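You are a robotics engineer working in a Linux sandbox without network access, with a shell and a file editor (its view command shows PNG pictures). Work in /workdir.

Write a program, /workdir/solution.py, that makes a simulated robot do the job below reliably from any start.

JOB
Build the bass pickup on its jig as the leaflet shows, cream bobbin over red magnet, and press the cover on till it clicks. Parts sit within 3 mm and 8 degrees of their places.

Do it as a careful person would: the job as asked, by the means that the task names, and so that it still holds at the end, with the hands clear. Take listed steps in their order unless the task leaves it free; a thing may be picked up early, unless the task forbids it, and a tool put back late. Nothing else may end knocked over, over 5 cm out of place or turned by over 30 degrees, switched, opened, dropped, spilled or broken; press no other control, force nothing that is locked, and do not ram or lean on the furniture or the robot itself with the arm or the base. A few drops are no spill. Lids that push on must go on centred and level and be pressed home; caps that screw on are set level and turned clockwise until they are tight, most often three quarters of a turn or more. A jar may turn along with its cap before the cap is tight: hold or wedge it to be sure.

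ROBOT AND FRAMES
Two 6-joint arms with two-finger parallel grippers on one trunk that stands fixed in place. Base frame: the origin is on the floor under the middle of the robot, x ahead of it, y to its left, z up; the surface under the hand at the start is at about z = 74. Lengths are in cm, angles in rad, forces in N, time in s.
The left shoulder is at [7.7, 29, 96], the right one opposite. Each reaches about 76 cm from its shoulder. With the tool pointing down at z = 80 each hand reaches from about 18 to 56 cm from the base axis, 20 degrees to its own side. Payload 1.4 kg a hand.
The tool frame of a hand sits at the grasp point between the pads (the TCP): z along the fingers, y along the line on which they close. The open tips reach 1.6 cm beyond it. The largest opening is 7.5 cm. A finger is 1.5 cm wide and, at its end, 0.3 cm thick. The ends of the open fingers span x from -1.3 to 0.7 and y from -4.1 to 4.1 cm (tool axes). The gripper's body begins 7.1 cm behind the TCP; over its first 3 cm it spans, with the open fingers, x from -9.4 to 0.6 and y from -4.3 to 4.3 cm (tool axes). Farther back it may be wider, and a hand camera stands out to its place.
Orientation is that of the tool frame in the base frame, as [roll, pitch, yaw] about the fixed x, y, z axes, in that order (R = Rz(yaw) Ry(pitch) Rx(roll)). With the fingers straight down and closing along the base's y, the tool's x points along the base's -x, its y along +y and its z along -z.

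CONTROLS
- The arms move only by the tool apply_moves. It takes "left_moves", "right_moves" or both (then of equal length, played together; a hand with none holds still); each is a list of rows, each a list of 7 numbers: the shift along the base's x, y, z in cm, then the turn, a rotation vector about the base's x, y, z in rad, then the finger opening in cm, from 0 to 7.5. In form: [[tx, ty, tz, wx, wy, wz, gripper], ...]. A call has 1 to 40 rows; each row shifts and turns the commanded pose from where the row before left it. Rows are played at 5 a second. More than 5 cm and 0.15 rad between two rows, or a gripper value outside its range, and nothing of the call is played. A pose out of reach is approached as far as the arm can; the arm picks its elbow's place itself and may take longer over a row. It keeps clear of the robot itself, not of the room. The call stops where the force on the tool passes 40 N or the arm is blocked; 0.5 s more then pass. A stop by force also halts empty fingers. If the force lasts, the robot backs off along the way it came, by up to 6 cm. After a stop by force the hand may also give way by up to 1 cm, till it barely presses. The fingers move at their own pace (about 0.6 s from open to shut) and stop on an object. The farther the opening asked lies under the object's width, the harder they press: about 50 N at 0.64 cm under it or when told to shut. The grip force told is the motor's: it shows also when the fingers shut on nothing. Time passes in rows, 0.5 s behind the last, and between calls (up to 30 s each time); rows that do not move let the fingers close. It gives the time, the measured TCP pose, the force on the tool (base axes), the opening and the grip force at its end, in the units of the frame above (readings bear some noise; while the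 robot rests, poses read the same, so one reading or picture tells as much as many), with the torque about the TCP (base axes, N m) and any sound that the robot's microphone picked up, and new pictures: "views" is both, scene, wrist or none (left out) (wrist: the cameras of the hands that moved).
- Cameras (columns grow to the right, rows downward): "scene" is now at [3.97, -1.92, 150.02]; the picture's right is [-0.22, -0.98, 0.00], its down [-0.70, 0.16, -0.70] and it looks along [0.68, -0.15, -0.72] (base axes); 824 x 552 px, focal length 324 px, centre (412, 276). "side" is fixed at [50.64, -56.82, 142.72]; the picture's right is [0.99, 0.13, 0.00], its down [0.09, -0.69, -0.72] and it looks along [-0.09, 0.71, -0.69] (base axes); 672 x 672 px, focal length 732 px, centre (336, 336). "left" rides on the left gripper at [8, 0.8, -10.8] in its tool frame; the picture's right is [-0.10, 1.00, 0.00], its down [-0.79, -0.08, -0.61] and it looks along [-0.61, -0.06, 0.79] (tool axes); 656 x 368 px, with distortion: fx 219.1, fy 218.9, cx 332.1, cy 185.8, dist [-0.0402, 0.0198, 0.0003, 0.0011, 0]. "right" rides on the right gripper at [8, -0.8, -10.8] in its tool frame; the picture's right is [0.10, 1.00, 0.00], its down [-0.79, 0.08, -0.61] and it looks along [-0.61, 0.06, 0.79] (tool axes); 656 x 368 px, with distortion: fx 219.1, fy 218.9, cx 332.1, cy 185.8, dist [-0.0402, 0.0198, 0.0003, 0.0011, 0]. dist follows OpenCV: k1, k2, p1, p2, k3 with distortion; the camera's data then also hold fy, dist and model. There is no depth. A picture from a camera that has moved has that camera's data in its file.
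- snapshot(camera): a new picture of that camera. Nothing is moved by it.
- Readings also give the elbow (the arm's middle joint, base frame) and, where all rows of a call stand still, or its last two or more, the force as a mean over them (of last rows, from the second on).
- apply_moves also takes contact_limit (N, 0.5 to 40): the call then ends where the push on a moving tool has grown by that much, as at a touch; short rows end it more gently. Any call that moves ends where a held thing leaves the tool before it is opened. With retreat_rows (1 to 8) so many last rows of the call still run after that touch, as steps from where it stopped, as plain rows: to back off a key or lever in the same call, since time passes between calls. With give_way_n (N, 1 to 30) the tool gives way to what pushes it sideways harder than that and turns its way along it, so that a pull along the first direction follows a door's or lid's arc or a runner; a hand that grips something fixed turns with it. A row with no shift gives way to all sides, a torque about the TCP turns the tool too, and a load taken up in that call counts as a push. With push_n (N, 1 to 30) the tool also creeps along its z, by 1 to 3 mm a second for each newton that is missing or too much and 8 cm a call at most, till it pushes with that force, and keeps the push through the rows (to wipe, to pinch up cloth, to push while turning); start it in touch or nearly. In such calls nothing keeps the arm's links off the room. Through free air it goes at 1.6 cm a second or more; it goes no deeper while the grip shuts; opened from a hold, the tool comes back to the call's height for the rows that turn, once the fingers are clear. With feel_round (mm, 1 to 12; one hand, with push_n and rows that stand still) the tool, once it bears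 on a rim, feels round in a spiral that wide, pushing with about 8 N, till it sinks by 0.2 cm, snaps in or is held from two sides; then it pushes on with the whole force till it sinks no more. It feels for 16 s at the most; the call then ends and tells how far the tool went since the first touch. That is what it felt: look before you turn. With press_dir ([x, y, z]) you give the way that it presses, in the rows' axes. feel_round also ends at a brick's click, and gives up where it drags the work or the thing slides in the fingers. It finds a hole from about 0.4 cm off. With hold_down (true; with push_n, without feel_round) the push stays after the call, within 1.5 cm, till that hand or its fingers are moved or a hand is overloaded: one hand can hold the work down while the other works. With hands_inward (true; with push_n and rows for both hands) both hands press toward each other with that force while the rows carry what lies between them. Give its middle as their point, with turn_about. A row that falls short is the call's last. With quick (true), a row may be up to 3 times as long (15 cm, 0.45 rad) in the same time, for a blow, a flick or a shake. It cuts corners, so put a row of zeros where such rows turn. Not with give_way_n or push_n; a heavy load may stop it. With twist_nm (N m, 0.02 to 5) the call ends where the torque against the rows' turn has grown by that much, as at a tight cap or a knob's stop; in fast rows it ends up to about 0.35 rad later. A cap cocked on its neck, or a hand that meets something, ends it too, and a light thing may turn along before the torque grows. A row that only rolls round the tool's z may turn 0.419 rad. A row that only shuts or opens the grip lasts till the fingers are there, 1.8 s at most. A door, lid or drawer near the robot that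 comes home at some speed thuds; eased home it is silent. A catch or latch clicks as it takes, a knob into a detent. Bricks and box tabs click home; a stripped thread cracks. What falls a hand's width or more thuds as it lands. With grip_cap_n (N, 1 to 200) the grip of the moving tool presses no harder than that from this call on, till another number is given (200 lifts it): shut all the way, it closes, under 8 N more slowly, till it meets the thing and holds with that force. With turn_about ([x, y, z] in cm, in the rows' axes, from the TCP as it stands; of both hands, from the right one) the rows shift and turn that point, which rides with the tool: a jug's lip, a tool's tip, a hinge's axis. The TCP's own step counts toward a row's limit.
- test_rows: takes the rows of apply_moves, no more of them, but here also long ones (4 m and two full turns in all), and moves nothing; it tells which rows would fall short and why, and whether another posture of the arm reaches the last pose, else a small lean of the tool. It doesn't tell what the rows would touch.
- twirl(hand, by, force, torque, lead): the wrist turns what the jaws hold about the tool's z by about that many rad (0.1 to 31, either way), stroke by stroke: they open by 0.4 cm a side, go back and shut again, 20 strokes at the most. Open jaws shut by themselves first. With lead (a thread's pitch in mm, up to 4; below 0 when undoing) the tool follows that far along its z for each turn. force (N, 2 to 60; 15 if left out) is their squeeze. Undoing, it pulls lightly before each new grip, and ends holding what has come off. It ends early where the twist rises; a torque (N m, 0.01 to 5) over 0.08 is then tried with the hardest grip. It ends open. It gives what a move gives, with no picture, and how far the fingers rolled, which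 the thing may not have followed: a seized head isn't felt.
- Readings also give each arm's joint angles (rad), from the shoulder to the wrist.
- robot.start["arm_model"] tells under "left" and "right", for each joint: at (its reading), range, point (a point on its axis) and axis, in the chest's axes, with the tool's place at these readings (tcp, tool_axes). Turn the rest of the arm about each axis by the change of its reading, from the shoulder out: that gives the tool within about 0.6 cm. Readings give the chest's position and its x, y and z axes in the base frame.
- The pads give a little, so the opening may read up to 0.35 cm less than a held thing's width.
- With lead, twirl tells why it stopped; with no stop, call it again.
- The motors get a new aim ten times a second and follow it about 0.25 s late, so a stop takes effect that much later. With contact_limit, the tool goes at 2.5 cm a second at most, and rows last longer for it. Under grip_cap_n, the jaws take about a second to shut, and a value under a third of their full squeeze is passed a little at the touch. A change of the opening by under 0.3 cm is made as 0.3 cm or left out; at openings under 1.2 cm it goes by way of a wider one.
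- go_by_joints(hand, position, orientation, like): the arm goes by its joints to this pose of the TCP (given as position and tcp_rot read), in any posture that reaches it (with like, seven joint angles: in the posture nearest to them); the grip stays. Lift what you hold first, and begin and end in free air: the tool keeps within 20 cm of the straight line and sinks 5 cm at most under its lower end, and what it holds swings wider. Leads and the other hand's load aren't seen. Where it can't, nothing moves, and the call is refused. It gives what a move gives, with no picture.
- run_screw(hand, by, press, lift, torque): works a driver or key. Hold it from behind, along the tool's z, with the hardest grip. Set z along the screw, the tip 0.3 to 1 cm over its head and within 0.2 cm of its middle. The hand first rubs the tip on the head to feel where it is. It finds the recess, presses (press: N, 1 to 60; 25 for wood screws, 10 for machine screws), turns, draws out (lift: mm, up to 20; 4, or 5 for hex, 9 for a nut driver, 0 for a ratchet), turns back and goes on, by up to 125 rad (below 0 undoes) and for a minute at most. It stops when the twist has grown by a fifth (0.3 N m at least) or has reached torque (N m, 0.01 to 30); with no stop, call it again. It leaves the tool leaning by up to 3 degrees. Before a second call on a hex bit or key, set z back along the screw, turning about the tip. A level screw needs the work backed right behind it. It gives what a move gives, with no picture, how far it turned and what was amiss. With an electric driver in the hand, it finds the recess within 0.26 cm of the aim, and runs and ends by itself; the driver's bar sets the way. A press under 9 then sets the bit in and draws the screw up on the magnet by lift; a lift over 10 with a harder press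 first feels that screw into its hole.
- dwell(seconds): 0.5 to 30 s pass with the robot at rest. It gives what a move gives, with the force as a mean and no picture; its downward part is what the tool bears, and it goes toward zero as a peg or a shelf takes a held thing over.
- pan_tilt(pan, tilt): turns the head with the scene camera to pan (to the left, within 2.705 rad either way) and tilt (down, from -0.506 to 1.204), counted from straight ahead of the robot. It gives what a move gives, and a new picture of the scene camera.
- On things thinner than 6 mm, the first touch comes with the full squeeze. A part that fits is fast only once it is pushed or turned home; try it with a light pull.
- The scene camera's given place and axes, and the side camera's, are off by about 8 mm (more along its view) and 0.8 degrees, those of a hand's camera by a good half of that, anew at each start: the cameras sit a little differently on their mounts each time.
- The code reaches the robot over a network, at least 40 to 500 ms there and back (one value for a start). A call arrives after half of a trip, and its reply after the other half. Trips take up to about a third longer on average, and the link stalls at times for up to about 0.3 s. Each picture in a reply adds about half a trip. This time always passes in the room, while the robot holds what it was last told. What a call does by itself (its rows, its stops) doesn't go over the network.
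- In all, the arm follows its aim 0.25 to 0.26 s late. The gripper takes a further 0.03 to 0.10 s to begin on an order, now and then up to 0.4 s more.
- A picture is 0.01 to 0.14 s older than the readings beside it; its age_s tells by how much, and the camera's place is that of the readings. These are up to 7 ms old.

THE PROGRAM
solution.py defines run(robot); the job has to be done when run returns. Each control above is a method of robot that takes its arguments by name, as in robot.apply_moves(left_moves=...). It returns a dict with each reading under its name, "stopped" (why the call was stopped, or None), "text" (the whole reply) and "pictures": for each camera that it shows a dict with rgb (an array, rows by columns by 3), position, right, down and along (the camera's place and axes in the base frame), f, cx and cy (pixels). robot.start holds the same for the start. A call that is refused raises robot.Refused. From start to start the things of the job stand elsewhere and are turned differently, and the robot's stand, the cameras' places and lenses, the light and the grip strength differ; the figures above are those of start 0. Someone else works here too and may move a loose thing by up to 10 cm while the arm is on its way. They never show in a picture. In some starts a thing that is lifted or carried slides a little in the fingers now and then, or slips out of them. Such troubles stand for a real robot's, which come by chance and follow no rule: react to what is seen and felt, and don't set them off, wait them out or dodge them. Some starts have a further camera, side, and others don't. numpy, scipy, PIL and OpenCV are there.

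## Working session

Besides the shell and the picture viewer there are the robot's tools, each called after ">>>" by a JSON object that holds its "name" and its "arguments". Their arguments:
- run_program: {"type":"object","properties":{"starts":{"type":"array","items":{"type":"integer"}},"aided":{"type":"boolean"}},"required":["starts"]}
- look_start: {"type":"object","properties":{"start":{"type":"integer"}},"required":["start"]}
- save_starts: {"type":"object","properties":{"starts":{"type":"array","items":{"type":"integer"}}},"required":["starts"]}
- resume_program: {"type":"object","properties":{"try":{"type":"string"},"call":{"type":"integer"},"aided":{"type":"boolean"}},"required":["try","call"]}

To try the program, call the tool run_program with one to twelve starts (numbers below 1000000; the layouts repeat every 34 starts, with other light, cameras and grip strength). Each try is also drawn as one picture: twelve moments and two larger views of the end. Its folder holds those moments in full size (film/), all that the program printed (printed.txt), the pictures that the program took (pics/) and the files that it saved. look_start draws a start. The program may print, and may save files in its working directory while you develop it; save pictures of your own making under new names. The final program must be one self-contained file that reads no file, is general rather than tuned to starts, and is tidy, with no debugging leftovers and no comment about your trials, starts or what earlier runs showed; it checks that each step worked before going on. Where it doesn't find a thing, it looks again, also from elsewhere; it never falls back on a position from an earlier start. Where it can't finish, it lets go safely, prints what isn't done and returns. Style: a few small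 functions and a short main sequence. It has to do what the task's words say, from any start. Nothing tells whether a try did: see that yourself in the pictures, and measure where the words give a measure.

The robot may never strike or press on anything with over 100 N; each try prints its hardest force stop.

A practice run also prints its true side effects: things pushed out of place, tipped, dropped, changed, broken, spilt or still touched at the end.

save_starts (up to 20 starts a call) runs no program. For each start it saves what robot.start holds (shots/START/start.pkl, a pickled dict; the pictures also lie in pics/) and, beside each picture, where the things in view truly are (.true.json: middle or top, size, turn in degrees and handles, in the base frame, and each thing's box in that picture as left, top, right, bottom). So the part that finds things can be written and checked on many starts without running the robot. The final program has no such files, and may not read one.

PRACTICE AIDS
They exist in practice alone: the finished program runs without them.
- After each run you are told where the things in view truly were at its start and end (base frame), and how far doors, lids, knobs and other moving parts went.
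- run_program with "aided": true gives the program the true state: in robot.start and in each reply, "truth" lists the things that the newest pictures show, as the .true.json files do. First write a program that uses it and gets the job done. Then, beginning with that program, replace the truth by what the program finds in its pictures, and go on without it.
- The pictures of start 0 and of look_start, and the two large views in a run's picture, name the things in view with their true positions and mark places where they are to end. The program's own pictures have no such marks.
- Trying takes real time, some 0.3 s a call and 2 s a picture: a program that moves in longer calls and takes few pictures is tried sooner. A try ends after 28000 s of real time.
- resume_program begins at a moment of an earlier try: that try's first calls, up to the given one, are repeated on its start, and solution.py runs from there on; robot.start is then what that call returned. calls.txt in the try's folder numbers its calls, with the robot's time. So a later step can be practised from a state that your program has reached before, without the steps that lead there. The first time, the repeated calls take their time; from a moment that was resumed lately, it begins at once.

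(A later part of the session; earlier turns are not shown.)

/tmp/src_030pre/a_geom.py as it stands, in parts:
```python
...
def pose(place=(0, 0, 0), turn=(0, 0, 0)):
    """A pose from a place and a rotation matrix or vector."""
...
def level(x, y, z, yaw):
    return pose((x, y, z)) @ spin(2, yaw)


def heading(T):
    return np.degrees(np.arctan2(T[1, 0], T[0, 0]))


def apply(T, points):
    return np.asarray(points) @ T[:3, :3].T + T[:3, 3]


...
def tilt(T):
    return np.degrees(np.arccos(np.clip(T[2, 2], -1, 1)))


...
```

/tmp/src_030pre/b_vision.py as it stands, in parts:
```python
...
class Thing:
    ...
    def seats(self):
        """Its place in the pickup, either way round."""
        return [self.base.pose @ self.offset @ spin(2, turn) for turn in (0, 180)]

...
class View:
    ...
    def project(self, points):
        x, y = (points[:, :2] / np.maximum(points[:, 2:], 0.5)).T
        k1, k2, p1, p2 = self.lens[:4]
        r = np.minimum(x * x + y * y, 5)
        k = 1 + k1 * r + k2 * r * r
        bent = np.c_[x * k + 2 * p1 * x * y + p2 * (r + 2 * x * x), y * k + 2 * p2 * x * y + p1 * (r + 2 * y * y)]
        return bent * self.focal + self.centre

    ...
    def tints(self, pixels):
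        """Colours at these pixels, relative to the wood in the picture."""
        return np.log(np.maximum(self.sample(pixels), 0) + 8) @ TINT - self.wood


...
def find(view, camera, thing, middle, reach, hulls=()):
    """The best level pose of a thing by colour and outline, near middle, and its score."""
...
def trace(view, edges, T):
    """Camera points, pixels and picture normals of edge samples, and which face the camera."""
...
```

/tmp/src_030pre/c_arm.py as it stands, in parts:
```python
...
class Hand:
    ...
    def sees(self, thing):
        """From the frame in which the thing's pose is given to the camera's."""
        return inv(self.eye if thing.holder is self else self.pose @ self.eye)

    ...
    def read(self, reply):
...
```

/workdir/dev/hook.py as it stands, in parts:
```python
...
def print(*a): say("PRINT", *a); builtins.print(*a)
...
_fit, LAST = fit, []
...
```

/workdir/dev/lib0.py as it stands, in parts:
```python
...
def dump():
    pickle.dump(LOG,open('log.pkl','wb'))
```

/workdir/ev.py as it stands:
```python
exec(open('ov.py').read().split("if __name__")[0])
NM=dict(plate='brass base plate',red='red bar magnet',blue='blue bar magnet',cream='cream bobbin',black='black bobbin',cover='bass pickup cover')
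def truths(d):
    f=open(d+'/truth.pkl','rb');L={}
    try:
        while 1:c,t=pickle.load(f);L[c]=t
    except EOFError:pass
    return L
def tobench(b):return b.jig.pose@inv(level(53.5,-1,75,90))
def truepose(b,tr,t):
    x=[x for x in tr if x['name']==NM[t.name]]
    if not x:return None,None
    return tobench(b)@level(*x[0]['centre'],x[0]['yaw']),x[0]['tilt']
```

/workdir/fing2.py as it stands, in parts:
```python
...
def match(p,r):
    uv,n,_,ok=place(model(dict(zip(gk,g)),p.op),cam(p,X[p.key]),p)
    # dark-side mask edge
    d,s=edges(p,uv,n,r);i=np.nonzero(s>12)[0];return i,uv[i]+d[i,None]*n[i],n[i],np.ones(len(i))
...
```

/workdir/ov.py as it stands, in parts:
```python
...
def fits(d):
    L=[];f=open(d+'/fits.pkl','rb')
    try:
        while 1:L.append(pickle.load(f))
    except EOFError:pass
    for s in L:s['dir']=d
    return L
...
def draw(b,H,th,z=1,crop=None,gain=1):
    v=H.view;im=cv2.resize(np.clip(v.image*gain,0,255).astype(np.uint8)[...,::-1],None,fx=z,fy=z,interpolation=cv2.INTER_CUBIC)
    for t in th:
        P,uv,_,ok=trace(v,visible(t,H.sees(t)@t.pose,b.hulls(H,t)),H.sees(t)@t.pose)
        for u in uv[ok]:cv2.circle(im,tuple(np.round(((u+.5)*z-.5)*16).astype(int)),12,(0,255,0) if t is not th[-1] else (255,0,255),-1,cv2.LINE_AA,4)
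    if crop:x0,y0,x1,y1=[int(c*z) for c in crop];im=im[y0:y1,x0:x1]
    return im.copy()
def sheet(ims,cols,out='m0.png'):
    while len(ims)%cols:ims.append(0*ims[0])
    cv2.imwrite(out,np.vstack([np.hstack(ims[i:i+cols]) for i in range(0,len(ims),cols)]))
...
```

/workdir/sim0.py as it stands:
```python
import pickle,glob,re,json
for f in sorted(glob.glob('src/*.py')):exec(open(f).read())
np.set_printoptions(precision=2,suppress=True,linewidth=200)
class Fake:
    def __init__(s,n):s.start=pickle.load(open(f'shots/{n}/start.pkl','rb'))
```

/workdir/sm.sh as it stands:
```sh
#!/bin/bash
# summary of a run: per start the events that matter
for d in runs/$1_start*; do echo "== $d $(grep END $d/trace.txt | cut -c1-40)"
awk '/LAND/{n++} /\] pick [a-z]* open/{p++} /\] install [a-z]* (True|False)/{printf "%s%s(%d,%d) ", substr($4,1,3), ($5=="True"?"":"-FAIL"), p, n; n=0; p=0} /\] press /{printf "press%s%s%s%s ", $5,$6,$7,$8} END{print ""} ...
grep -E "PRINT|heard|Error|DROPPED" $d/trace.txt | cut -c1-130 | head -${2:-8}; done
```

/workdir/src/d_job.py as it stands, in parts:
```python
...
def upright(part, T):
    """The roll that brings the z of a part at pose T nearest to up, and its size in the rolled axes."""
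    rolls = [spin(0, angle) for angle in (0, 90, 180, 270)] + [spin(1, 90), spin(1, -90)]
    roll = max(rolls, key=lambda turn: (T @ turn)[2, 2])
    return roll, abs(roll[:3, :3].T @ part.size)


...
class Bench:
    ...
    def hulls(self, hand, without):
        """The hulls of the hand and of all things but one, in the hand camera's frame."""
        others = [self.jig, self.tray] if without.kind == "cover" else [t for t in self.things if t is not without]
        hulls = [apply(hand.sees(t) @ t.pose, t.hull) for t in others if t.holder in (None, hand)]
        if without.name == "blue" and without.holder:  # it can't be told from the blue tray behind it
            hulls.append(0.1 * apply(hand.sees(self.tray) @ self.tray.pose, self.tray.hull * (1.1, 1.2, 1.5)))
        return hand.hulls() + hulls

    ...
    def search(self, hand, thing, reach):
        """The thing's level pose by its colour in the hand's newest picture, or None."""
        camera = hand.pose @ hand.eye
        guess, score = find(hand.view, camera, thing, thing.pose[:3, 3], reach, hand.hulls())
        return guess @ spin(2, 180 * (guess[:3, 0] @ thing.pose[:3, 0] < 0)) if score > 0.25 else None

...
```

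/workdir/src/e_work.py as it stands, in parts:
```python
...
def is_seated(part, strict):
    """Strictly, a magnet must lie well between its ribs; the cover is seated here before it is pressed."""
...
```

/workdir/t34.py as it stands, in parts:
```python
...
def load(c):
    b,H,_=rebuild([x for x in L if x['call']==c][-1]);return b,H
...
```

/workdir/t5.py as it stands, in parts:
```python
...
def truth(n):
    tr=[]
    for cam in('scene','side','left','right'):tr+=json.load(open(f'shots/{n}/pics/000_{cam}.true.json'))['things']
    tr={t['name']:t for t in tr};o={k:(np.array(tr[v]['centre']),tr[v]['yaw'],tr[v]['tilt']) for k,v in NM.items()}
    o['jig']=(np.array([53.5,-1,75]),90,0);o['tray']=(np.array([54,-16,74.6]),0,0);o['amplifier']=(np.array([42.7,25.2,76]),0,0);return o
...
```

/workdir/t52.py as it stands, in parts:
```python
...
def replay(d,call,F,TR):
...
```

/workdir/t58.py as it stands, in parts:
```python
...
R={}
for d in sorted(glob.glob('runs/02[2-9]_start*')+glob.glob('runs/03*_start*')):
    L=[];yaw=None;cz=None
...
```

```bash
cd /workdir; ./sm.sh 031 2 | cut -c1-200; grep -n -A46 "install blue True" runs/031_start83/trace.txt | cut -c1-190
```

```text
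== runs/031_start72 [410 1068s] END cpu 62 pics {'left': 81,
pla(1,2) red(2,2) blu(2,1) cre(1,2) bla(1,1) pol(1,1) pol(1,1) pol(1,1) pol(1,1) pol(1,1) pol(1,2) pol(1,2) pol(1,1) cov(1,2) press(True,('l',22.9,11.2)) 
[406 1058s]   ! apply_moves None heard: snap
[408 1062s] PRINT The pickup is built and its cover has clicked.
== runs/031_start80 [408 1037s] END cpu 48 pics {'left': 31,
pla(1,2) red(2,1) blu(2,1) cre(1,1) bla(1,1) pol(1,1) pol(1,1) pol(1,1) pol(1,1) pol(1,2) pol(1,2) pol(1,1) pol(1,1) cov(1,1) press(True,('l',19.0,9.6)) 
[404 1028s]   ! apply_moves None heard: snap
[406 1032s] PRINT The pickup is built and its cover has clicked.
== runs/031_start81 [388 1074s] END cpu 46 pics {'left': 56,
pla(1,1) red(2,1) blu(2,1) cre(1,1) bla(1,2) pol(1,1) pol(1,1) pol(1,1) pol(1,1) pol(1,1) pol(1,1) pol(1,1) pol(1,1) cov(1,1) press(True,('l',22.2,11.7)) 
[384 1064s]   ! apply_moves None heard: snap
[386 1067s] PRINT The pickup is built and its cover has clicked.
== runs/031_start82 [405 998s] END cpu 48 pics {'left': 33, 
pla(1,1) red(2,2) blu(2,2) cre(1,2) bla(1,2) pol(1,1) pol(1,1) pol(1,1) pol(1,2) pol(1,2) pol(1,1) pol(1,1) pol(1,1) cov(1,2) press(True,('l',23.2,11.2)) 
[401 989s]   ! apply_moves None heard: snap
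[403 992s] PRINT The pickup is built and its cover has clicked.
== runs/031_start83 [376 898s] END cpu 42 pics {'left': 33, 
pla(1,2) red(2,1) blu(2,2) press(False,('r',7.5,4.3)) press(False,('r',7.8,4.3)) press(False,('r',6.3,4.4)) press(False,('r',6.2,4.6)) press(False,('r',7.4,4.9)) press(False,('r',7.8,4.9)) press(False
[132 344s] PRINT cream bobbin: it is not where it was seen; trying again
[374 893s] PRINT Not done: the cream bobbin does not go into its place. Not in place: cream bobbin, black bobbin, pole, pole, pole
== runs/031_start84 [420 1172s] END cpu 47 pics {'left': 38,
pla(1,1) red(3,1) blu(2,1) cre(1,1) bla(1,2) pol(1,1) pol(1,1) pol(1,1) pol(1,1) pol(1,1) pol(1,1) pol(1,1) pol(1,1) cov(1,1) press(True,('l',21.0,10.9)) 
[65 202s] PRINT red magnet: it is not where it was seen; trying again
[416 1161s]   ! apply_moves None heard: snap
== runs/031_start85 [390 986s] END cpu 47 pics {'left': 35, 
pla(1,2) red(2,1) blu(2,1) cre(1,1) bla(1,1) pol(1,1) pol(1,1) pol(1,1) pol(1,2) pol(1,1) pol(1,1) pol(1,1) pol(1,1) cov(1,1) press(True,('l',20.7,10.4)) 
[386 977s]   ! apply_moves None heard: snap
[388 981s] PRINT The pickup is built and its cover has clicked.
== runs/031_start86 [430 1084s] END cpu 50 pics {'left': 64,
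pla(1,1) red(2,1) blu(3,2) cre(1,1) bla(1,1) pol(1,1) pol(1,2) pol(1,1) pol(1,1) pol(1,1) pol(1,2) pol(1,1) pol(1,1) cov(1,1) press(True,('l',22.8,12.1)) 
[426 1075s]   ! apply_moves None heard: snap
[428 1078s] PRINT The pickup is built and its cover has clicked.
== runs/031_start87 [424 1056s] END cpu 49 pics {'left': 68,
pla(1,1) red(2,1) blu(2,1) cre(1,1) bla(1,2) pol(1,1) pol(1,2) pol(1,1) pol(1,2) pol(1,1) pol(1,1) pol(1,1) pol(1,2) cov(1,3) press(True,('l',19.9,10.5)) 
[420 1047s]   ! apply_moves None heard: snap
[422 1051s] PRINT The pickup is built and its cover has clicked.
== runs/031_start88 [198 843s] END cpu 395 pics {'left': 30,
pla(1,1) red(2,2) blu(2,1) 
[152 399s] PRINT cream bobbin: it is not where it was seen; trying again
[165 436s] PRINT cream bobbin: no grasp reaches it; trying again
== runs/031_start89 [419 1024s] END cpu 45 pics {'left': 32,
pla(1,2) red(2,1) blu(2,1) cre(1,1) bla(1,1) pol(1,1) pol(1,1) pol(1,1) pol(1,1) pol(1,1) pol(1,1) pol(1,1) pol(1,1) cov(1,1) pressstoppedinrow1 cov(0,0) press(True,('l',19.1,8.1)) 
[399 984s] PRINT pressing the cover: stopped in row 1 (left hand): the arm was blocked (hand on something outside); the commanded 
[415 1015s]   ! apply_moves None heard: snap
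== runs/031_start90 [411 1097s] END cpu 48 pics {'left': 49,
pla(1,2) red(2,1) blu(2,1) cre(1,1) bla(1,1) pol(1,1) pol(1,1) pol(1,3) pol(1,1) pol(1,1) pol(1,5) pol(1,1) pol(1,1) cov(1,1) press(True,('l',20.7,10.4)) 
[407 1088s]   ! apply_moves None heard: snap
[409 1091s] PRINT The pickup is built and its cover has clicked.
65:[127 330s] install blue True
66-[129 333s]   l cream 0.89#12(0.89) [0.70/364 dh 0.10] d 0.11/1.4 at[45.05  1.5  74.62] 85 0
67-[129 333s] plan cream right True tilt 35 yaw 85 at [0.   0.   0.18] q [ 32.  51.  85.  23.  61. -48.]
68-[132 344s]   r cream 0.06#0 [0.65/278 dh 0.13] d 0.00/0.0 at[45.05  1.5  74.62] 85 0
69-[132 344s]   r cream 0.07#0  d 0.00/0.0 at[45.05  1.5  74.62] 85 0
70-[132 344s] pick MISHAP it is not where it was seen
71-[132 344s] PRINT cream bobbin: it is not where it was seen; trying again
72-[135 351s]   r cream 0.85#12(0.86) [0.65/336 dh 0.08] d 0.04/1.5 at[43.87 -5.73 74.63] 86 0
73-[135 351s] plan cream right True tilt 35 yaw 86 at [0.   0.   0.18] q [ 24.  43.  99.  21.  59. -56.]
74-[136 354s]   r cream 0.79#0 [0.60/307 dh 0.24] d 0.06/0.2 at[43.9  -5.78 74.65] 85 0
75-[138 358s]   r cream 0.76#0 [0.57/278 dh 0.09] d 0.01/0.1 at[43.91 -5.78 74.64] 85 0
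76-[141 365s]   r cream* 0.65#0 [0.62/302 dh 0.11] d 0.06/0.3 
77-[141 365s] pick cream open 1.99 corner [ 0.01 -0.01  0.2 ]
78-[147 382s]   LAND [0.64/234 dh 0.05] 0.22/-0.30 0.02/0.03 0.11/-0.04 0.06/-0.07 from [ 0.02 -0.08  1.07] to [-0.05 -0.17  0.24 -0.33  0.13 -0.12] F1.6
79-[150 386s]   release [0.07 0.05 0.1 ] [0.05 0.04 0.07] [0.23 0.15 3.12] sag [ -1.  -4. -16.  10.  -5.   1.]
80-[153 392s]   r cream 0.73#0 [0.66/324 dh 0.17] d 0.28/9.1 OFF[-0.08 -0.01  0.09  0.13 -9.13 -0.14]
81-[161 409s] press cream (False, ('r', 7.5, 4.3))
82-[164 414s]   r cream 0.74#3(0.73) [0.66/328 dh 0.11] d 0.02/9.1 OFF[-0.09 -0.01  0.11 -0.   -9.14 -0.06]
83-[164 414s] plan cream right True tilt 36 yaw 90 at [0.   0.   0.18] q [ 26.  53.  73.  30.  62. -60.]
84-[165 418s]   r cream 0.76#0 [0.68/232 dh 0.08] d 0.06/0.0 OFF[-0.08 -0.06  0.14 -0.   -9.1  -0.09]
85-[167 422s]   r cream 0.67#0 [0.67/238 dh 0.04] d 0.02/0.1 OFF[-0.08 -0.08  0.13 -0.13 -9.1  -0.05]
86-[171 431s] pick cream open 1.99 corner [-0.01 -0.02  0.2 ]
87-[178 451s]   LAND [0.67/235 dh 0.06] 0.08/-0.07 0.29/-0.28 0.24/0.20 0.13/0.05 from [-0.1  -0.14  1.2 ] to [-0.04 -0.14  0.23  0.27  0.03 -0.09] F2.8
88-[181 456s]   release [0.04 0.02 0.04] [0.05 0.04 0.05] [0.14 0.2  2.85] sag [  1.   0. -15.   7.  -4.  -1.]
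89-[184 461s]   r cream 0.73#3(0.73) [0.68/323 dh 0.07] d 0.23/9.2 OFF[-0.07 -0.04  0.1   0.13 -9.19 -0.14]
90-[191 476s] press cream (False, ('r', 7.8, 4.3))
91-[194 480s]   r cream 0.73#3(0.73) [0.66/328 dh 0.10] d 0.19/9.6 OFF[-0.07 -0.04  0.11  0.11 -9.56 -0.05]
92-[194 480s] plan cream right True tilt 36 yaw 90 at [0.   0.   0.18] q [ 26.  53.  74.  29.  62. -60.]
93-[195 484s]   r cream 0.77#0 [0.69/239 dh 0.09] d 0.07/0.1 OFF[-0.07 -0.11  0.15 -0.01 -9.54 -0.1 ]
94-[197 488s]   r cream 0.70#0 [0.69/249 dh 0.06] d 0.02/0.2 OFF[-0.08 -0.12  0.13 -0.19 -9.5  -0.06]
95-[200 495s]   r cream* 0.56#0 [0.63/237 dh 0.15] d 0.06/0.1 
96-[200 495s] pick cream open 1.99 corner [ 0.09 -0.01  0.11]
97-[206 512s]   LAND [0.64/234 dh 0.13] 0.08/0.03 0.08/-0.09 0.10/0.13 0.06/-0.06 from [-0.   -0.09  1.1 ] to [-0.05 -0.12  0.23 -0.01  0.38  0.06] F5.2
98-[209 516s]   release [ 0.09 -0.04  0.06] [ 0.07 -0.01  0.04] [0.21 0.11 2.82] sag [ 2. -5. -1. -1. -6. -4.]
99-[212 522s]   r cream 0.73#3(0.73) [0.67/324 dh 0.04] d 0.25/9.1 OFF[-0.07 -0.    0.1   0.1  -9.09 -0.22]
100-[219 536s] press cream (False, ('r', 6.3, 4.4))
101-[222 540s]   r cream 0.75#0 [0.67/326 dh 0.11] d 0.19/9.4 OFF[-0.08 -0.01  0.1  -0.08 -9.43 -0.27]
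102-[222 540s] plan cream right True tilt 36 yaw 90 at [0.   0.   0.18] q [ 27.  53.  74.  29.  62. -59.]
103-[223 544s]   r cream 0.77#0 [0.68/239 dh 0.08] d 0.07/0.1 OFF[-0.08 -0.07  0.15 -0.04 -9.4  -0.22]
104-[225 548s]   r cream 0.69#0 [0.64/238 dh 0.03] d 0.03/0.1 OFF[-0.08 -0.09  0.14 -0.15 -9.4  -0.24]
105-[228 555s] pick cream open 1.99 corner [ 0.02 -0.01  0.11]
106-[234 572s]   LAND [0.64/242 dh 0.06] 0.02/-0.04 0.11/-0.24 0.08/0.18 0.08/0.14 from [0.01 0.02 1.3 ] to [ 0.1   0.06  0.85  0.51 -0.1  -0.12] F5.8
107-[239 587s]   LAND [0.64/241 dh 0.08] 0.07/-0.05 0.07/-0.01 0.19/-0.24 0.12/0.19 from [ 0.05 -0.12  1.33] to [ 0.12 -0.17  0.84  0.4  -0.08  0.03] F5.0
108-[243 598s]   LAND [0.63/241 dh 0.08] 0.09/0.01 0.11/0.04 0.07/0.03 from [-0.01 -0.13  1.17] to [ 0.11 -0.03  0.83  0.1  -0.21 -0.04] F3.2
109-[246 607s]   LAND [0.64/235 dh 0.06] 0.11/0.17 0.04/-0.08 from [-0.06 -0.24  1.05] to [-0.05 -0.16  0.24  0.28  0.    0.2 ] F2.1
110-[249 612s]   release [0.04 0.04 0.04] [ 0.03  0.02 -0.15] [0.25 0.17 2.75] sag [ 0. -4.  4. -5. -6. -4.]
111-[252 617s]   r cream 0.73#0 [0.68/324 dh 0.09] d 0.27/8.7 OFF[-0.07 -0.03  0.09  0.15 -8.71 -0.17]
```

```bash
cd /workdir && grep -n -A32 "install blue True" runs/031_start88/trace.txt | cut -c1-190; grep -B6 -A8 "blocked" runs/031_start89/trace.txt | cut -c1-200
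```

```text
57:[126 330s] install blue True
58-[128 334s]   l cream 0.89#12(0.89) [0.73/314 dh 0.16] d 0.21/1.1 at[41.33  0.04 74.63] 109 0
59-[128 334s] plan cream right True tilt 40 yaw 109 at [0.   0.   0.18] q [ 29.  51.  85.  38.  49. -76.]
60-[131 345s]   r cream 0.84#0 [0.68/190 dh 0.21] d 0.13/0.2 at[41.32 -0.07 74.69] 109 0
61-[133 348s]   r cream 0.79#0 [0.67/172 dh 0.25] d 0.03/0.1 at[41.34 -0.09 74.69] 109 0
62-[136 355s]   r cream* 0.69#0 [0.66/174 dh 0.10] d 0.12/0.3 
63-[136 355s] pick cream open 1.98 corner [-0.   -0.02  0.06]
64-[140 367s]   LAND [0.66/228 dh 0.04] 0.26/0.11 0.07/-0.02 0.10/-0.14 0.03/0.08 from [ 0.   -0.03  1.22] to [-0.03 -0.09  0.02  0.03 -0.07 -0.01] F2.9
65-[143 371s]   release [0.01 0.03 0.04] [-0.05  0.03 -0.08] [0.05 0.04 2.65] sag [-2. -6. -2. -0. -6.  0.]
66-[151 392s]   r cream 0.34#12(0.35) [0.64/294 dh 0.10] d 0.21/4.9 at[ 69.82 -13.81  74.6 ] 173 0
67-[151 392s] plan cream right False tilt 43 yaw -7 at [ 1.2  -0.    0.18] q [ 17.  81.  29.  32. 105.  19.]
68-[152 399s]   r cream 0.21#0 [0.00/0 0.00/0 dh 0.00] d 0.00/0.0 at[ 69.82 -13.81  74.6 ] 173 0
69-[152 399s]   r cream 0.21#0  d 0.00/0.0 at[ 69.82 -13.81  74.6 ] 173 0
70-[152 399s] pick MISHAP it is not where it was seen
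71-[152 399s] PRINT cream bobbin: it is not where it was seen; trying again
72-[155 406s]   r cream 0.31#12(0.31) [0.62/283 dh 0.30] d 0.00/0.0 at[ 79.02 -15.01  74.6 ] 174 0
73-[160 421s]   r cream 0.33#12(0.34) [0.64/277 dh 0.28] d 0.00/0.0 at[ 69.8 -13.6  74.6] 168 0
74-[165 436s]   r cream 0.43#0 [0.65/316 dh 0.06] d 0.61/24.8 at[66.67 -9.8  74.36] 87 24
75-[165 436s] plan MISHAP no grasp reaches it
76-[165 436s] pick MISHAP no grasp reaches it
77-[165 436s] PRINT cream bobbin: no grasp reaches it; trying again
78-[167 466s]   r cream 0.43#0 [0.66/337 dh 0.03] d 0.78/21.7 at[66.72 -9.82 74.36] 87 21
79-[167 466s] plan MISHAP no grasp reaches it
80-[167 466s] pick MISHAP no grasp reaches it
81-[167 466s] PRINT cream bobbin: no grasp reaches it; trying again
82-[169 494s]   r cream 0.42#0 [0.66/336 dh 0.07] d 0.74/21.9 at[66.6  -9.89 74.46] 87 21
83-[169 494s] plan MISHAP no grasp reaches it
84-[169 494s] pick MISHAP no grasp reaches it
85-[169 494s] PRINT cream bobbin: no grasp reaches it; trying again
86-[171 523s]   r cream 0.44#3(0.44) [0.66/333 dh 0.04] d 2.15/23.3 at[ 65.49 -10.02  75.44] 87 23
87-[171 523s] plan MISHAP no grasp reaches it
88-[171 523s] pick MISHAP no grasp reaches it
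89-[171 523s] PRINT cream bobbin: no grasp reaches it; trying again
[371 933s] pick cover open 5.02 corner [ 0.03 -0.04  0.86]
[376 949s]   LAND [0.69/230 dh 0.08] 0.09/0.05 0.12/-0.21 0.06/0.05 0.06/0.05 from [-0.07  0.02  2.67] to [-0.11  0.09  0.5   0.27  0.41 -0.14] F0.1
[379 954s]   release [ 0.09 -0.01  0.03] [0.05 0.31 0.04] [0.18 0.23 2.84] sag [ -0.  -2. -16.  11.  -1.   0.]
[381 958s]   l cover 0.46#1(0.46) [0.71/275 dh 0.16] d 0.69/5.3 OFF[ 0.11 -0.02  0.19 -3.27 -2.17 -0.83]
[381 958s]   l cover 0.43#0  d 0.35/4.4 OFF[-0.1   0.1   0.44 -0.15 -0.08  1.51]
[381 958s] install cover True
[399 984s]   ! apply_moves stopped in row 1 (left hand): the arm was blocked (hand on something outside); the commanded pose is now the measured one stopped in row 1 (left hand): the arm was blocked (
[399 984s] press MISHAP stopped in row 1 (left hand): the arm was blocked (hand on something outside); the commanded pose is now the measured one
[399 984s] PRINT pressing the cover: stopped in row 1 (left hand): the arm was blocked (hand on something outside); the commanded pose is now the measured one
[402 991s]   l cover 0.48#2(0.49) [0.70/442 dh 0.28] d 1.01/0.1 OFF[ 0.1  -0.08  0.05 -0.02 -0.   -0.27]
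[402 991s] install cover True
[415 1015s]   ! apply_moves None heard: snap
[417 1018s] press cover (True, ('l', 19.1, 8.1))
[417 1018s] PRINT The pickup is built and its cover has clicked.
[419 1024s] END cpu 45 pics {'left': 32, 'right': 160, 'scene': 1}
```

```bash
cd /workdir && cat ov.py | head -40; cat t52.py; python3 - <<'E'
import pickle
f=open('runs/031_start83/truth.pkl','rb')
try:
    while 1:
        c,t=pickle.load(f)
        if c in (151,152,153):
            for x in t:
                if 'cream' in str(x.get('name')) or 'red' in str(x.get('name')): print(c,x)
except EOFError: pass
E
```

```text
# ov.py zoom crop cols run:start call... : overlay of logged looks (negative call: no overlay)
import sys,os
exec(open('sim0.py').read())
from PIL import Image
def fits(d):
    L=[];f=open(d+'/fits.pkl','rb')
    try:
        while 1:L.append(pickle.load(f))
    except EOFError:pass
    for s in L:s['dir']=d
    return L
def pic(s,side=None,k=None):
    p=sorted(glob.glob(f"{s['dir']}/pics/*_{side or s['side']}.png"))[k or s['pic']]
    j=json.load(open(p[:-3]+'json'));j['rgb']=np.array(Image.open(p).convert('RGB'));return View(j)
B0=Fake(0)
def rebuild(s,when='after'):
    b=Bench(B0);x=s[when];H=b.hands[s['side']=='right']
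    H.bias=x['bias'];H.q=x['q'];H.bias_cov=x.get('bias_cov',H.bias_cov*0+np.diag(np.r_[BACKLASH,.03,.03,.03])**2);H.predict()
    H.eye=x['eye'];H.opening=x['opening'];H.view=pic(s)
    for t,(n,k,p,h,st) in zip(b.things,x['things']):t.pose,t.fixed=p,st;t.holder=h and b.hands[h=='right']
    return b,H,b.things[s['thing']]
def draw(b,H,th,z=1,crop=None,gain=1):
    v=H.view;im=cv2.resize(np.clip(v.image*gain,0,255).astype(np.uint8)[...,::-1],None,fx=z,fy=z,interpolation=cv2.INTER_CUBIC)
    for t in th:
        P,uv,_,ok=trace(v,visible(t,H.sees(t)@t.pose,b.hulls(H,t)),H.sees(t)@t.pose)
        for u in uv[ok]:cv2.circle(im,tuple(np.round(((u+.5)*z-.5)*16).astype(int)),12,(0,255,0) if t is not th[-1] else (255,0,255),-1,cv2.LINE_AA,4)
    if crop:x0,y0,x1,y1=[int(c*z) for c in crop];im=im[y0:y1,x0:x1]
    return im.copy()
def sheet(ims,cols,out='m0.png'):
    while len(ims)%cols:ims.append(0*ims[0])
    cv2.imwrite(out,np.vstack([np.hstack(ims[i:i+cols]) for i in range(0,len(ims),cols)]))
if __name__=='__main__':
    z=float(sys.argv[1]);crop=None if sys.argv[2]=='-' else list(map(int,sys.argv[2].split(',')));ims=[]
    for a in sys.argv[4:]:
        if not a.lstrip('-').isdigit():d='runs/'+a.replace(':','_start');L=fits(d);continue
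        S=[x for x in L if x['call']==abs(int(a))];b,H,t=rebuild(S[-1]);t=b.things[max(x['thing'] for x in S)]
        im=draw(b,H,[x for x in b.things if x.fixed and x is not t]+[t] if int(a)>0 else [],z,crop);cv2.putText(im,a,(3,14),0,.5,(0,255,0),1);ims.append(im)
    sheet(ims,int(sys.argv[3]))
# replay spot() for logged first measurements: t52.py run:start call...
exec(open('ev.py').read())
_measure=measure;_fit=fit;LAST=[];VERB=True
def fit(*a,**k):r=_fit(*a,**k);LAST.append(r);return r
def measure(th,sights,*o):
    LAST.clear();r=_measure(th,sights,*o)
    if VERB and th.kind!='rest':print('   ',' '.join(f"{'*' if f.match==th.match else ''}{f.match:.2f}/{f.seen}/{norm(f.pose[:3,3]-TT[:3,3]):.1f}" for f in LAST))
    return r
def replay(d,call,F,TR):
    global TT
    X=[x for x in F if x['call']==call and x['thing']>2];x=X[0];b,H,t=rebuild(x,'before');H.view.oriented=True
    TT,tl=truepose(b,TR[call],t)
    if t.kind=='plate':TT=TT@pose((0,0,-0.675))
    O=[y for y in F if y['call']<=call and y['thing']==0][-x['n']:]
    S=[]
    for y in O:
        b1,H1,_=rebuild(y);t1=b1.things[x['thing']];S.append((H1.view,H1.sees(t1),b1.hulls(H1,t1)))
    b.viewpoint=lambda h,p,a=0:(np.inf if a else 0 if h is H else 9,None);b.near_sights=lambda *a:S[:-1];b.look_from=lambda *a:S[-1];b.look=lambda *a:0
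    r=b.spot(t)
    return t,r,t.pose[:3,3]-TT[:3,3],tl
if __name__=='__main__':
  for a in sys.argv[1:]:
    if not a.isdigit():d='runs/'+a.replace(':','_start');F=fits(d);TR=truths(d);continue
    t,r,e,tl=replay(d,int(a),F,TR);print(d,a,t.name,r,e,'tilt',round(tilt(t.pose)),'true',tl)
151 {'name': 'red bar magnet', 'centre': [52.5, -1.1, 76.6], 'size': [7.2, 1.2, 0.6], 'yaw': 90.0, 'tilt': 10, 'foot_top_z': [76.2, 77.0]}
151 {'name': 'cream bobbin', 'centre': [52.3, -1.0, 77.5], 'size': [8.6, 2.1, 1.2], 'yaw': -90.0, 'tilt': 9, 'foot_top_z': [76.8, 78.3]}
153 {'name': 'red bar magnet', 'centre': [52.5, -1.1, 76.6], 'size': [7.2, 1.2, 0.6], 'yaw': 90.0, 'tilt': 10, 'foot_top_z': [76.2, 77.0]}
153 {'name': 'cream bobbin', 'centre': [52.3, -1.0, 77.5], 'size': [8.6, 2.1, 1.2], 'yaw': -90.0, 'tilt': 9, 'foot_top_z': [76.8, 78.3]}
```

```bash
cd /workdir && grep -n -A30 "install plate True" runs/031_start83/trace.txt | grep -A30 "red" | cut -c1-190 | head -34; python3 - <<'E'
import pickle
f=open('runs/031_start83/truth.pkl','rb');last=None
try:
    while 1:
        c,t=pickle.load(f)
        if 55<c<160:
            for x in t:
                if 'red' in str(x.get('name')):
                    s=(x['centre'],x['yaw'],x.get('tilt'))
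                    if s!=last: print(c,s)
                    last=s
except EOFError: pass
E
```

```text
28-[46 128s]   l red 0.68#2(0.68) [0.72/321 dh 0.12] d 0.49/12.4 at[50.09 18.4  74.99] 82 11
29-[46 128s] plan red left False tilt 24 yaw 82 at [ 0.    0.   -0.12] q [ 19.  54.  73.  55. 112. 100.]
30-[47 133s]   l red 0.70#0 [0.00/0 0.00/0 dh 0.00] d 0.24/0.6 at[50.05 18.64 74.94] 82 12
31-[50 140s]   l red 0.67#0 [0.00/0 0.00/0 dh 0.00] d 0.07/0.4 at[50.   18.63 74.9 ] 82 12
32-[53 146s]   l red* 0.51#0 [0.00/0 0.00/0 dh 0.00] d 0.05/0.5 
33-[53 146s] pick red open 1.05 corner [ 0.01  0.03 -0.23]
34-[60 167s]   release [ 0.01 -0.05  0.04] [ 0.01 -0.03  0.03] [ 0.42 -0.4   3.14] sag [  2.  -4. -13.   6.  -0.   4.]
35-[60 167s] put_aside red None
36-[63 172s]   l red 0.70#8(0.72) [0.73/295 dh 0.04] d 0.21/0.2 at[40.15  5.24 74.32] -90 0
37-[63 172s] plan red right True tilt 35 yaw 90 at [ 0.    0.   -0.12] q [ 39.  48.  91.  18.  62. -45.]
38-[66 183s]   r red 0.71#0 [0.68/158 dh 0.13] d 0.10/0.2 at[40.1   5.3  74.26] -90 0
39-[68 187s]   r red 0.65#0 [0.61/158 dh 0.19] d 0.05/0.1 at[40.08  5.34 74.25] -90 0
40-[72 196s]   r red* 0.66#0 [0.62/165 dh 0.10] d 0.08/0.6 
41-[72 196s] pick red open 1.05 corner [ 0.07  0.02 -0.19]
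42-[79 217s]   LAND [0.63/265 dh 0.04] 0.27/-0.29 0.05/-0.06 0.12/0.19 0.03/-0.06 from [-0.04  0.02  1.51] to [ 0.04  0.01  0.11  0.41  0.22 -0.14] F3.6
43-[82 222s]   release [0.1  0.04 0.03] [0.13 0.06 0.04] [0.3  0.25 2.97] sag [-1. -8. -2.  0. -2. -1.]
44-[85 227s]   r red 0.41#4(0.59) [0.64/364 dh 0.10] d 0.15/177.4 OFF[ 0.11 -0.03  0.04 -0.03 -0.01  0.28]
45-[85 227s] install red True
46-[91 242s]   l blue 0.78#0 [0.70/316 dh 0.12] d 0.66/0.3 at[54.86 14.63 75.11] 90 0
47-[91 242s] plan blue left False tilt 25 yaw -90 at [ 0.    0.   -0.12] q [ 15.  60.  61.  49.  65. -76.]
48-[92 247s]   l blue 0.74#0 [0.71/167 dh 0.44] d 0.08/0.1 at[54.8  14.57 75.12] 90 0
49-[94 251s]   l blue 0.73#0 [0.65/151 dh 0.05] d 0.03/0.3 at[54.79 14.58 75.14] 90 0
50-[97 258s]   l blue* 0.69#0 [0.68/90 dh 0.16] d 0.10/0.3 
51-[97 258s] pick blue open 1.05 corner [-0.05 -0.02 -0.13]
52-[104 275s]   release [ 0.03 -0.02  0.02] [ 0.04 -0.01 -0.01] [ 0.45 -0.31  3.26] sag [  2.  -8. -15.  11.   2.   3.]
53-[104 275s] put_aside blue None
54-[107 280s]   l blue 0.74#8(0.76) [0.72/293 dh 0.08] d 0.16/0.1 at[39.96  5.54 74.31] 90 0
55-[107 280s] plan blue left True tilt 42 yaw -90 at [ 0.    0.   -0.12] q [ 26.  36. 116.   3.  52. -58.]
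56-[108 284s]   l blue 0.73#0 [0.67/355 dh 0.28] d 0.09/0.1 at[40.01  5.49 74.26] 90 0
57-[110 288s]   l blue 0.69#0 [0.65/300 dh 0.17] d 0.07/0.0 at[40.03  5.43 74.25] 90 0
61 ([40.4, 4.8, 74.3], 90.0, 0)
72 ([40.5, 4.8, 76.6], 90.0, 0)
73 ([52.8, -0.9, 81.0], 90.0, 1)
75 ([52.3, -1.4, 77.9], 90.0, 0)
76 ([52.4, -1.1, 78.1], 91.0, 0)
77 ([52.5, -1.1, 78.4], 91.0, 1)
78 ([52.4, -1.2, 78.1], 90.0, 0)
79 ([52.5, -1.2, 76.7], 90.0, 0)
83 ([52.5, -1.1, 76.6], 91.0, 10)
147 ([52.5, -1.1, 76.6], 90.0, 9)
151 ([52.5, -1.1, 76.6], 90.0, 10)
```

```bash
cd /workdir && cat ev.py | head -40; python3 t52.py 031:83 85 127; python3 - <<'E'
import pickle,glob
for d in sorted(glob.glob('/workdir/runs/0[23]*_start*')):
    try:f=open(d+'/truth.pkl','rb')
    except: continue
    seen={}
    try:
        while 1:
            c,t=pickle.load(f)
            for x in t:
                if 'magnet' in x['name'] and abs(x['centre'][1]+1)<0.6 and 51.8<x['centre'][0]<55.2 and x['centre'][2]<76.75 and x.get('tilt',0)%180>2 and x.get('tilt',0)<178:
                    seen.setdefault(x['name'],[]).append((c,x['centre'][0],x['centre'][2],x['tilt']))
    except EOFError: pass
    for k,v in seen.items(): print(d[-11:],k[:4],len(v),v[0],v[-1])
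E
```

```text
exec(open('ov.py').read().split("if __name__")[0])
NM=dict(plate='brass base plate',red='red bar magnet',blue='blue bar magnet',cream='cream bobbin',black='black bobbin',cover='bass pickup cover')
def truths(d):
    f=open(d+'/truth.pkl','rb');L={}
    try:
        while 1:c,t=pickle.load(f);L[c]=t
    except EOFError:pass
    return L
def tobench(b):return b.jig.pose@inv(level(53.5,-1,75,90))
def truepose(b,tr,t):
    x=[x for x in tr if x['name']==NM[t.name]]
    if not x:return None,None
    return tobench(b)@level(*x[0]['centre'],x[0]['yaw']),x[0]['tilt']
    0.58/70/0.1 0.39/64/0.3 *0.51/100/0.1 0.45/100/0.3
runs/031_start83 85 red True [ 0.04 -0.05  0.07] tilt 11 true 10
    0.69/68/0.1 0.51/64/0.5 *0.65/100/0.1 0.48/100/0.6
    *0.66/100/0.1
runs/031_start83 127 blue True [0.02 0.02 0.11] tilt 0 true 0
023_start47 blue 8 (131, 54.9, 76.7, 11) (155, 54.8, 76.7, 12)
023_start47 red  1 (164, 52.4, 76.6, 5) (164, 52.4, 76.6, 5)
024_start55 blue 69 (124, 54.7, 76.6, 11) (228, 54.7, 76.6, 10)
027_start54 blue 1 (224, 54.6, 76.6, 3) (224, 54.6, 76.6, 3)
027_start56 blue 1 (228, 54.6, 76.6, 3) (228, 54.6, 76.6, 3)
028_start65 red  33 (84, 52.5, 76.6, 11) (164, 52.4, 76.6, 10)
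028_start75 red  1 (361, 52.4, 76.6, 3) (361, 52.4, 76.6, 3)
030_start76 red  1 (311, 52.3, 76.6, 3) (311, 52.3, 76.6, 3)
031_start83 red  143 (83, 52.5, 76.6, 10) (370, 52.5, 76.6, 10)
```

```bash
cd /workdir && cat > t63.py <<'E'
exec(open('t52.py').read().split("if __name__")[0])
import re,multiprocessing as mp
VERB=False
REC=[]
_m2=measure
def measure(th,sights,*o):
    r=_m2(th,sights,*o)
    if th.kind!='rest':REC.append((list(LAST),o))
    return r
_rb=rebuild
def rebuild(*a):
    b,H,t=_rb(*a);t.taken=True;return b,H,t
def job(d):
    out=[]
    try:F=fits(d);TR=truths(d)
    except Exception:return out
    L=open(d+'/trace.txt').read().split('\n')
    for i,l in enumerate(L):
        m=re.match(r'\[(\d+) .*\]   [lr] (%s) '%sys.argv[1],l)
        if m and 'OFF' in l and ('release' in L[i-1] or 'press' in L[i-1]):
            c=int(m[1]);REC.clear()
            try:t,r,e,tl=replay(d,c,F,TR)
            except Exception as ex:out.append((d,c,'ERR',repr(ex)));continue
            if not REC: out.append((d,c,'ERR','nosearch'));continue
            fs,o=REC[0];seat=t.seats()[0]
            out.append((d,c,t.name,tl,[(f.match,f.seen,tilt(f.pose@upright(t,f.pose)[0]),tilt(f.pose),f.pose[:3,3]-seat[:3,3],oo[2],oo[1][2,2]**.5) for f,oo in zip(fs,o)],TT[:3,3]-seat[:3,3],is_seated(t,True)))
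    return out
if __name__=='__main__':
    ds=sorted(glob.glob('runs/02[3-9]_start*')+glob.glob('runs/03*_start*'))
    with mp.Pool(2) as p:R=sum(p.map(job,ds,1),[])
    pickle.dump(R,open(sys.argv[2],'wb'));print(len(R),[r for r in R if r[2]=='ERR'])
E
time python3 t63.py 'red|blue' /tmp/mag.pkl
```

```text
109 []
real	0m21.528s
user	0m40.922s
sys	0m0.672s
```

```bash
cd /workdir && cat > t64.py <<'E'
import pickle,numpy as np,sys
np.set_printoptions(precision=2,suppress=True,linewidth=200)
R=pickle.load(open(sys.argv[1],'rb'))
rows=[]
for d,c,n,tl,fs,te,ok in R:
    if n=='ERR':continue
    most=max(f[1] for f in fs)+1
    sc=[f[0]*(f[1]/most)**.5 for f in fs]
    if fs[-1][6]>0.04: print('noseat',d,c);continue
    free=int(np.argmax([s-f[5] for s,f in zip(sc[:-1],fs)]))
    tl=None if tl is None else min(tl%180,180-tl%180)
    rows.append((sc[free]-sc[-1],d[5:],c,n,tl,round(sc[-1],2),round(sc[free],2),round(fs[free][2],1),fs[free][4],fs[-1][4],te,ok))
rows.sort(key=lambda r:-r[0])
for r in rows[:22]:print(f'{r[0]:.2f}',*r[1:])
print('...',[f'{r[0]:.2f}/{r[4]}/{r[7]}' for r in rows[22:] if r[4]>2 or r[7]>3])
print(np.percentile([r[5] for r in rows if r[4]<3],[0,5,25,50,75]),np.percentile([r[7] for r in rows if r[4]<3],[25,50,75,90,100]))
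E
python3 t64.py /tmp/mag.pkl
```

```text
0.10 031_start83 85 red 10 0.4 0.5 11.0 [ 0.11 -0.01  0.11] [ 0.09 -0.02  0.05] [ 0.07 -0.11  0.05] True
0.09 028_start65 86 red 11 0.38 0.47 9.4 [0.16 0.04 0.1 ] [0.12 0.08 0.06] [ 0.1  -0.08  0.05] False
0.05 028_start65 106 red 10 0.41 0.46 4.9 [ 0.02 -0.03  0.2 ] [0.07 0.02 0.04] [ 0.1  -0.18  0.05] True
0.05 023_start47 133 blue 11 0.63 0.68 2.3 [0.16 0.03 0.21] [ 0.28 -0.02  0.05] [0.27 0.11 0.15] False
0.05 024_start55 126 blue 11 0.55 0.59 5.7 [ 0.09 -0.16  0.17] [ 0.1  -0.05  0.09] [ 0.08 -0.1   0.05] True
0.04 024_start55 80 red 0 0.51 0.55 10.8 [-0.02 -0.14  0.09] [ 0.01 -0.1   0.03] [-0.02 -0.09 -0.05] True
0.04 028_start61 123 blue 0 0.65 0.68 0.8 [0.05 0.01 0.07] [0.05 0.03 0.05] [ 0.07  0.08 -0.05] True
0.04 023_start50 120 red 0 0.55 0.58 5.9 [-0.   -0.01  0.06] [-0.    0.01  0.03] [-0.02  0.   -0.05] True
0.03 024_start59 80 red 0 0.58 0.61 4.4 [-0.06 -0.08  0.05] [-0.05 -0.06  0.03] [-0.04 -0.09 -0.05] True
0.03 023_start48 74 red 0 0.51 0.54 5.7 [-0.02 -0.14  0.04] [-0.01 -0.11  0.01] [ 0.01 -0.1  -0.05] True
0.03 031_start81 78 red 0 0.53 0.56 8.0 [-0.06 -0.14  0.07] [-0.03 -0.09  0.02] [-0.01 -0.07 -0.05] True
0.03 030_start72 117 blue 0 0.63 0.66 4.0 [ 0.04 -0.08  0.07] [ 0.04 -0.08  0.05] [ 0.01 -0.13 -0.05] True
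0.03 027_start55 84 red 0 0.52 0.55 8.1 [-0.03 -0.12  0.06] [-0.01 -0.09  0.02] [-0.01 -0.07 -0.05] True
0.03 028_start74 80 red 0 0.55 0.58 4.6 [-0.07 -0.03  0.06] [-0.06 -0.01  0.03] [-0.03 -0.   -0.05] True
0.03 030_start68 125 blue 0 0.7 0.73 2.3 [ 0.04 -0.13  0.04] [ 0.04 -0.12  0.03] [-0.01 -0.07 -0.05] True
0.03 028_start71 82 red 0 0.46 0.49 6.2 [-0.06 -0.01  0.1 ] [-0.05 -0.04  0.05] [-0.01  0.02 -0.05] True
0.02 027_start55 128 blue 0 0.69 0.72 3.5 [ 0.   -0.15  0.05] [ 0.   -0.13  0.03] [-0.01 -0.18 -0.05] True
0.02 028_start73 119 blue 0 0.7 0.72 4.4 [-0.06 -0.01  0.02] [-0.05 -0.02  0.01] [-0.02 -0.   -0.05] True
0.02 028_start70 88 red 0 0.5 0.53 2.6 [-0.08 -0.    0.01] [-0.07 -0.05 -0.02] [-0.04 -0.1  -0.05] True
0.02 028_start69 138 blue 0 0.67 0.69 4.6 [ 0.03 -0.09  0.02] [ 0.03 -0.09  0.03] [ 0.08 -0.11 -0.05] True
0.02 028_start67 83 red 0 0.58 0.6 3.8 [ 0.02 -0.1   0.06] [ 0.02 -0.06  0.03] [ 0.09 -0.1  -0.05] True
0.02 024_start52 157 blue 0 0.65 0.67 1.0 [ 0.02 -0.09  0.08] [ 0.02 -0.09  0.06] [ 0.08 -0.1  -0.05] True
... ['0.02/0/3.3', '0.02/0/3.2', '0.02/0/4.7', '0.02/0/4.4', '0.02/0/5.5', '0.02/0/3.1', '0.02/0/3.1', '0.02/0/3.6', '0.02/0/3.4', '0.01/0/3.2', '0.01/0/3.3', '0.01/0/3.9', '0.01/0/5.6', '0.01/0/4.0', '0.01/0/3.7', '0.01/0/4.2', '0.00/0/4.8', '0.00/0/4.0', '0.00/0/9.1']
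[0.46 0.51 0.58 0.64 0.69] [ 0.9   1.95  3.32  4.67 10.8 ]
```

```bash
cd /workdir && cat > t65.py <<'E'
exec(open('ev.py').read())
d='runs/031_start88';F=fits(d)
print([(x['call'],x['side'],x['pic'],x['thing']) for x in F if 140<x['call']<153])
ims=[]
for x in [x for x in F if 143<x['call']<152 and x['thing']==0]:
    b,H,_=rebuild(x);t=b.parts[3]
    if x['call']>150: t.pose=level(69.8,-13.8,74.6,173)
    g,s=find(H.view,H.pose@H.eye,t,t.pose[:3,3],11,H.hulls());print(x['call'],g[:3,3],heading(g),s,H.view.wood)
    top=[(u,v,0.6) for u in (-3.5,-1.95,0,1.95,3.5) for v in (-0.7,0.7)]
    print(H.view.tints(H.view.project(apply(H.sees(t)@t.pose,top))[None])[0].round(2).mean(0))
    ims.append(draw(b,H,[t]))
sheet(ims,2)
E
python3 t65.py
```

```text
[(144, 'right', 34, 0), (146, 'right', 35, 0), (151, 'right', 36, 0), (151, 'right', 36, 6), (152, 'right', 37, 0), (152, 'right', 37, 6), (152, 'right', 37, 6)]
144 [52.09 -0.51 77.47] 90.0 0.36048689311200977 [4.79 0.35 0.47]
[ 0.35 -0.28 -0.25]
146 [52.09 -0.71 77.47] 90.0 0.22751583158969804 [4.78 0.35 0.47]
[ 0.27 -0.27 -0.24]
151 [ 69.8 -13.6  74.6] 168.0 0.4211139065569103 [4.83 0.36 0.48]
[ 0.41 -0.31 -0.39]
```

View /workdir/m0.png

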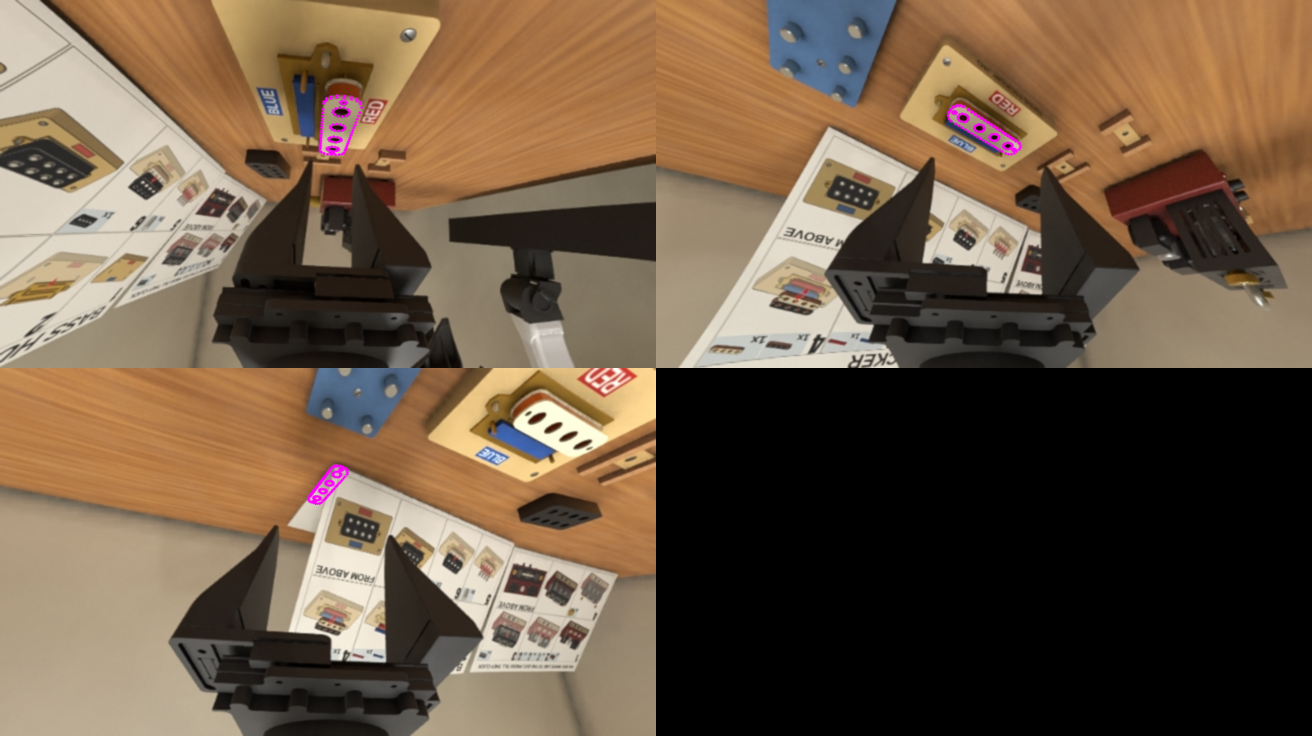

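```bash
cd /workdir && cat > t66.py <<'E'
import glob,re,numpy as np,collections
S=collections.defaultdict(list)
for d in sorted(glob.glob('runs/02[3-9]_start*')+glob.glob('runs/03*_start*')):
    try:L=open(d+'/trace.txt').read().split('\n')
    except:continue
    for i,l in enumerate(L[:-1]):
        m=re.match(r'\[(\d+) .*\]   [lr] (plate|red|blue|cream|black|cover)(\*?) (\d\.\d\d)#',l)
        if m:
            kind='held' if m[3] else 'spot' if re.search(r'\] (plan|install|press)',L[i+1]) else 'look'
            S[m[2],kind+('OFF' if 'OFF' in l else '')].append((float(m[4]),d[5:].replace('_start',':'),m[1]))
for k in sorted(S):
    if 'spot' in k[1]:
        v=sorted(S[k]);v2=[x for x in v if x[1]!='031:88'];print(k,len(v),'med',v[len(v)//2][0],' '.join(f'{a}@{b}/{c}' for a,b,c in v2[:6]))
E
python3 t66.py
```

```text
('black', 'spot') 84 med 0.52 0.34@023:46/209 0.37@023:46/200 0.38@023:46/192 0.38@023:50/232 0.39@023:46/184 0.39@023:50/216
('black', 'spotOFF') 49 med 0.61 0.48@028:65/201 0.5@030:78/172 0.51@028:70/181 0.51@028:75/194 0.52@023:48/183 0.52@024:55/184
('blue', 'spot') 123 med 0.77 0.6@023:46/111 0.6@023:47/227 0.61@023:47/176 0.64@028:71/102 0.64@031:86/121 0.65@030:77/143
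('blue', 'spotOFF') 55 med 0.68 0.54@023:47/152 0.54@024:55/126 0.58@030:79/116 0.61@028:65/151 0.62@024:47/125 0.62@028:71/125
('cover', 'spot') 56 med 0.65 0.46@024:56/385 0.46@024:56/387 0.5@023:47/599 0.5@024:47/370 0.53@028:71/375 0.53@030:78/362
('cover', 'spotOFF') 52 med 0.49 0.31@024:56/391 0.38@024:59/382 0.39@024:55/397 0.4@024:51/368 0.43@024:51/366 0.43@031:89/381
('cream', 'spot') 73 med 0.83 0.72@028:71/127 0.73@030:79/118 0.74@028:65/153 0.75@030:78/129 0.76@028:70/136 0.76@031:87/127
('cream', 'spotOFF') 66 med 0.75 0.61@028:71/151 0.62@030:78/148 0.63@028:65/170 0.65@027:61/162 0.65@028:61/141 0.65@028:70/153
('plate', 'spot') 58 med 0.63 0.36@023:50/30 0.49@023:50/43 0.52@023:46/15 0.53@024:52/15 0.55@024:51/15 0.55@030:76/31
('plate', 'spotOFF') 55 med 0.61 0.48@023:48/33 0.5@028:65/40 0.5@030:72/35 0.51@031:72/39 0.52@023:50/79 0.52@028:70/37
('red', 'spot') 133 med 0.7 0.52@028:61/57 0.53@031:87/43 0.55@023:46/41 0.56@023:46/58 0.58@028:71/41 0.59@028:75/43
('red', 'spotOFF') 55 med 0.59 0.4@028:65/86 0.41@031:83/85 0.42@028:65/106 0.46@028:71/82 0.49@023:48/74 0.5@030:78/78
```

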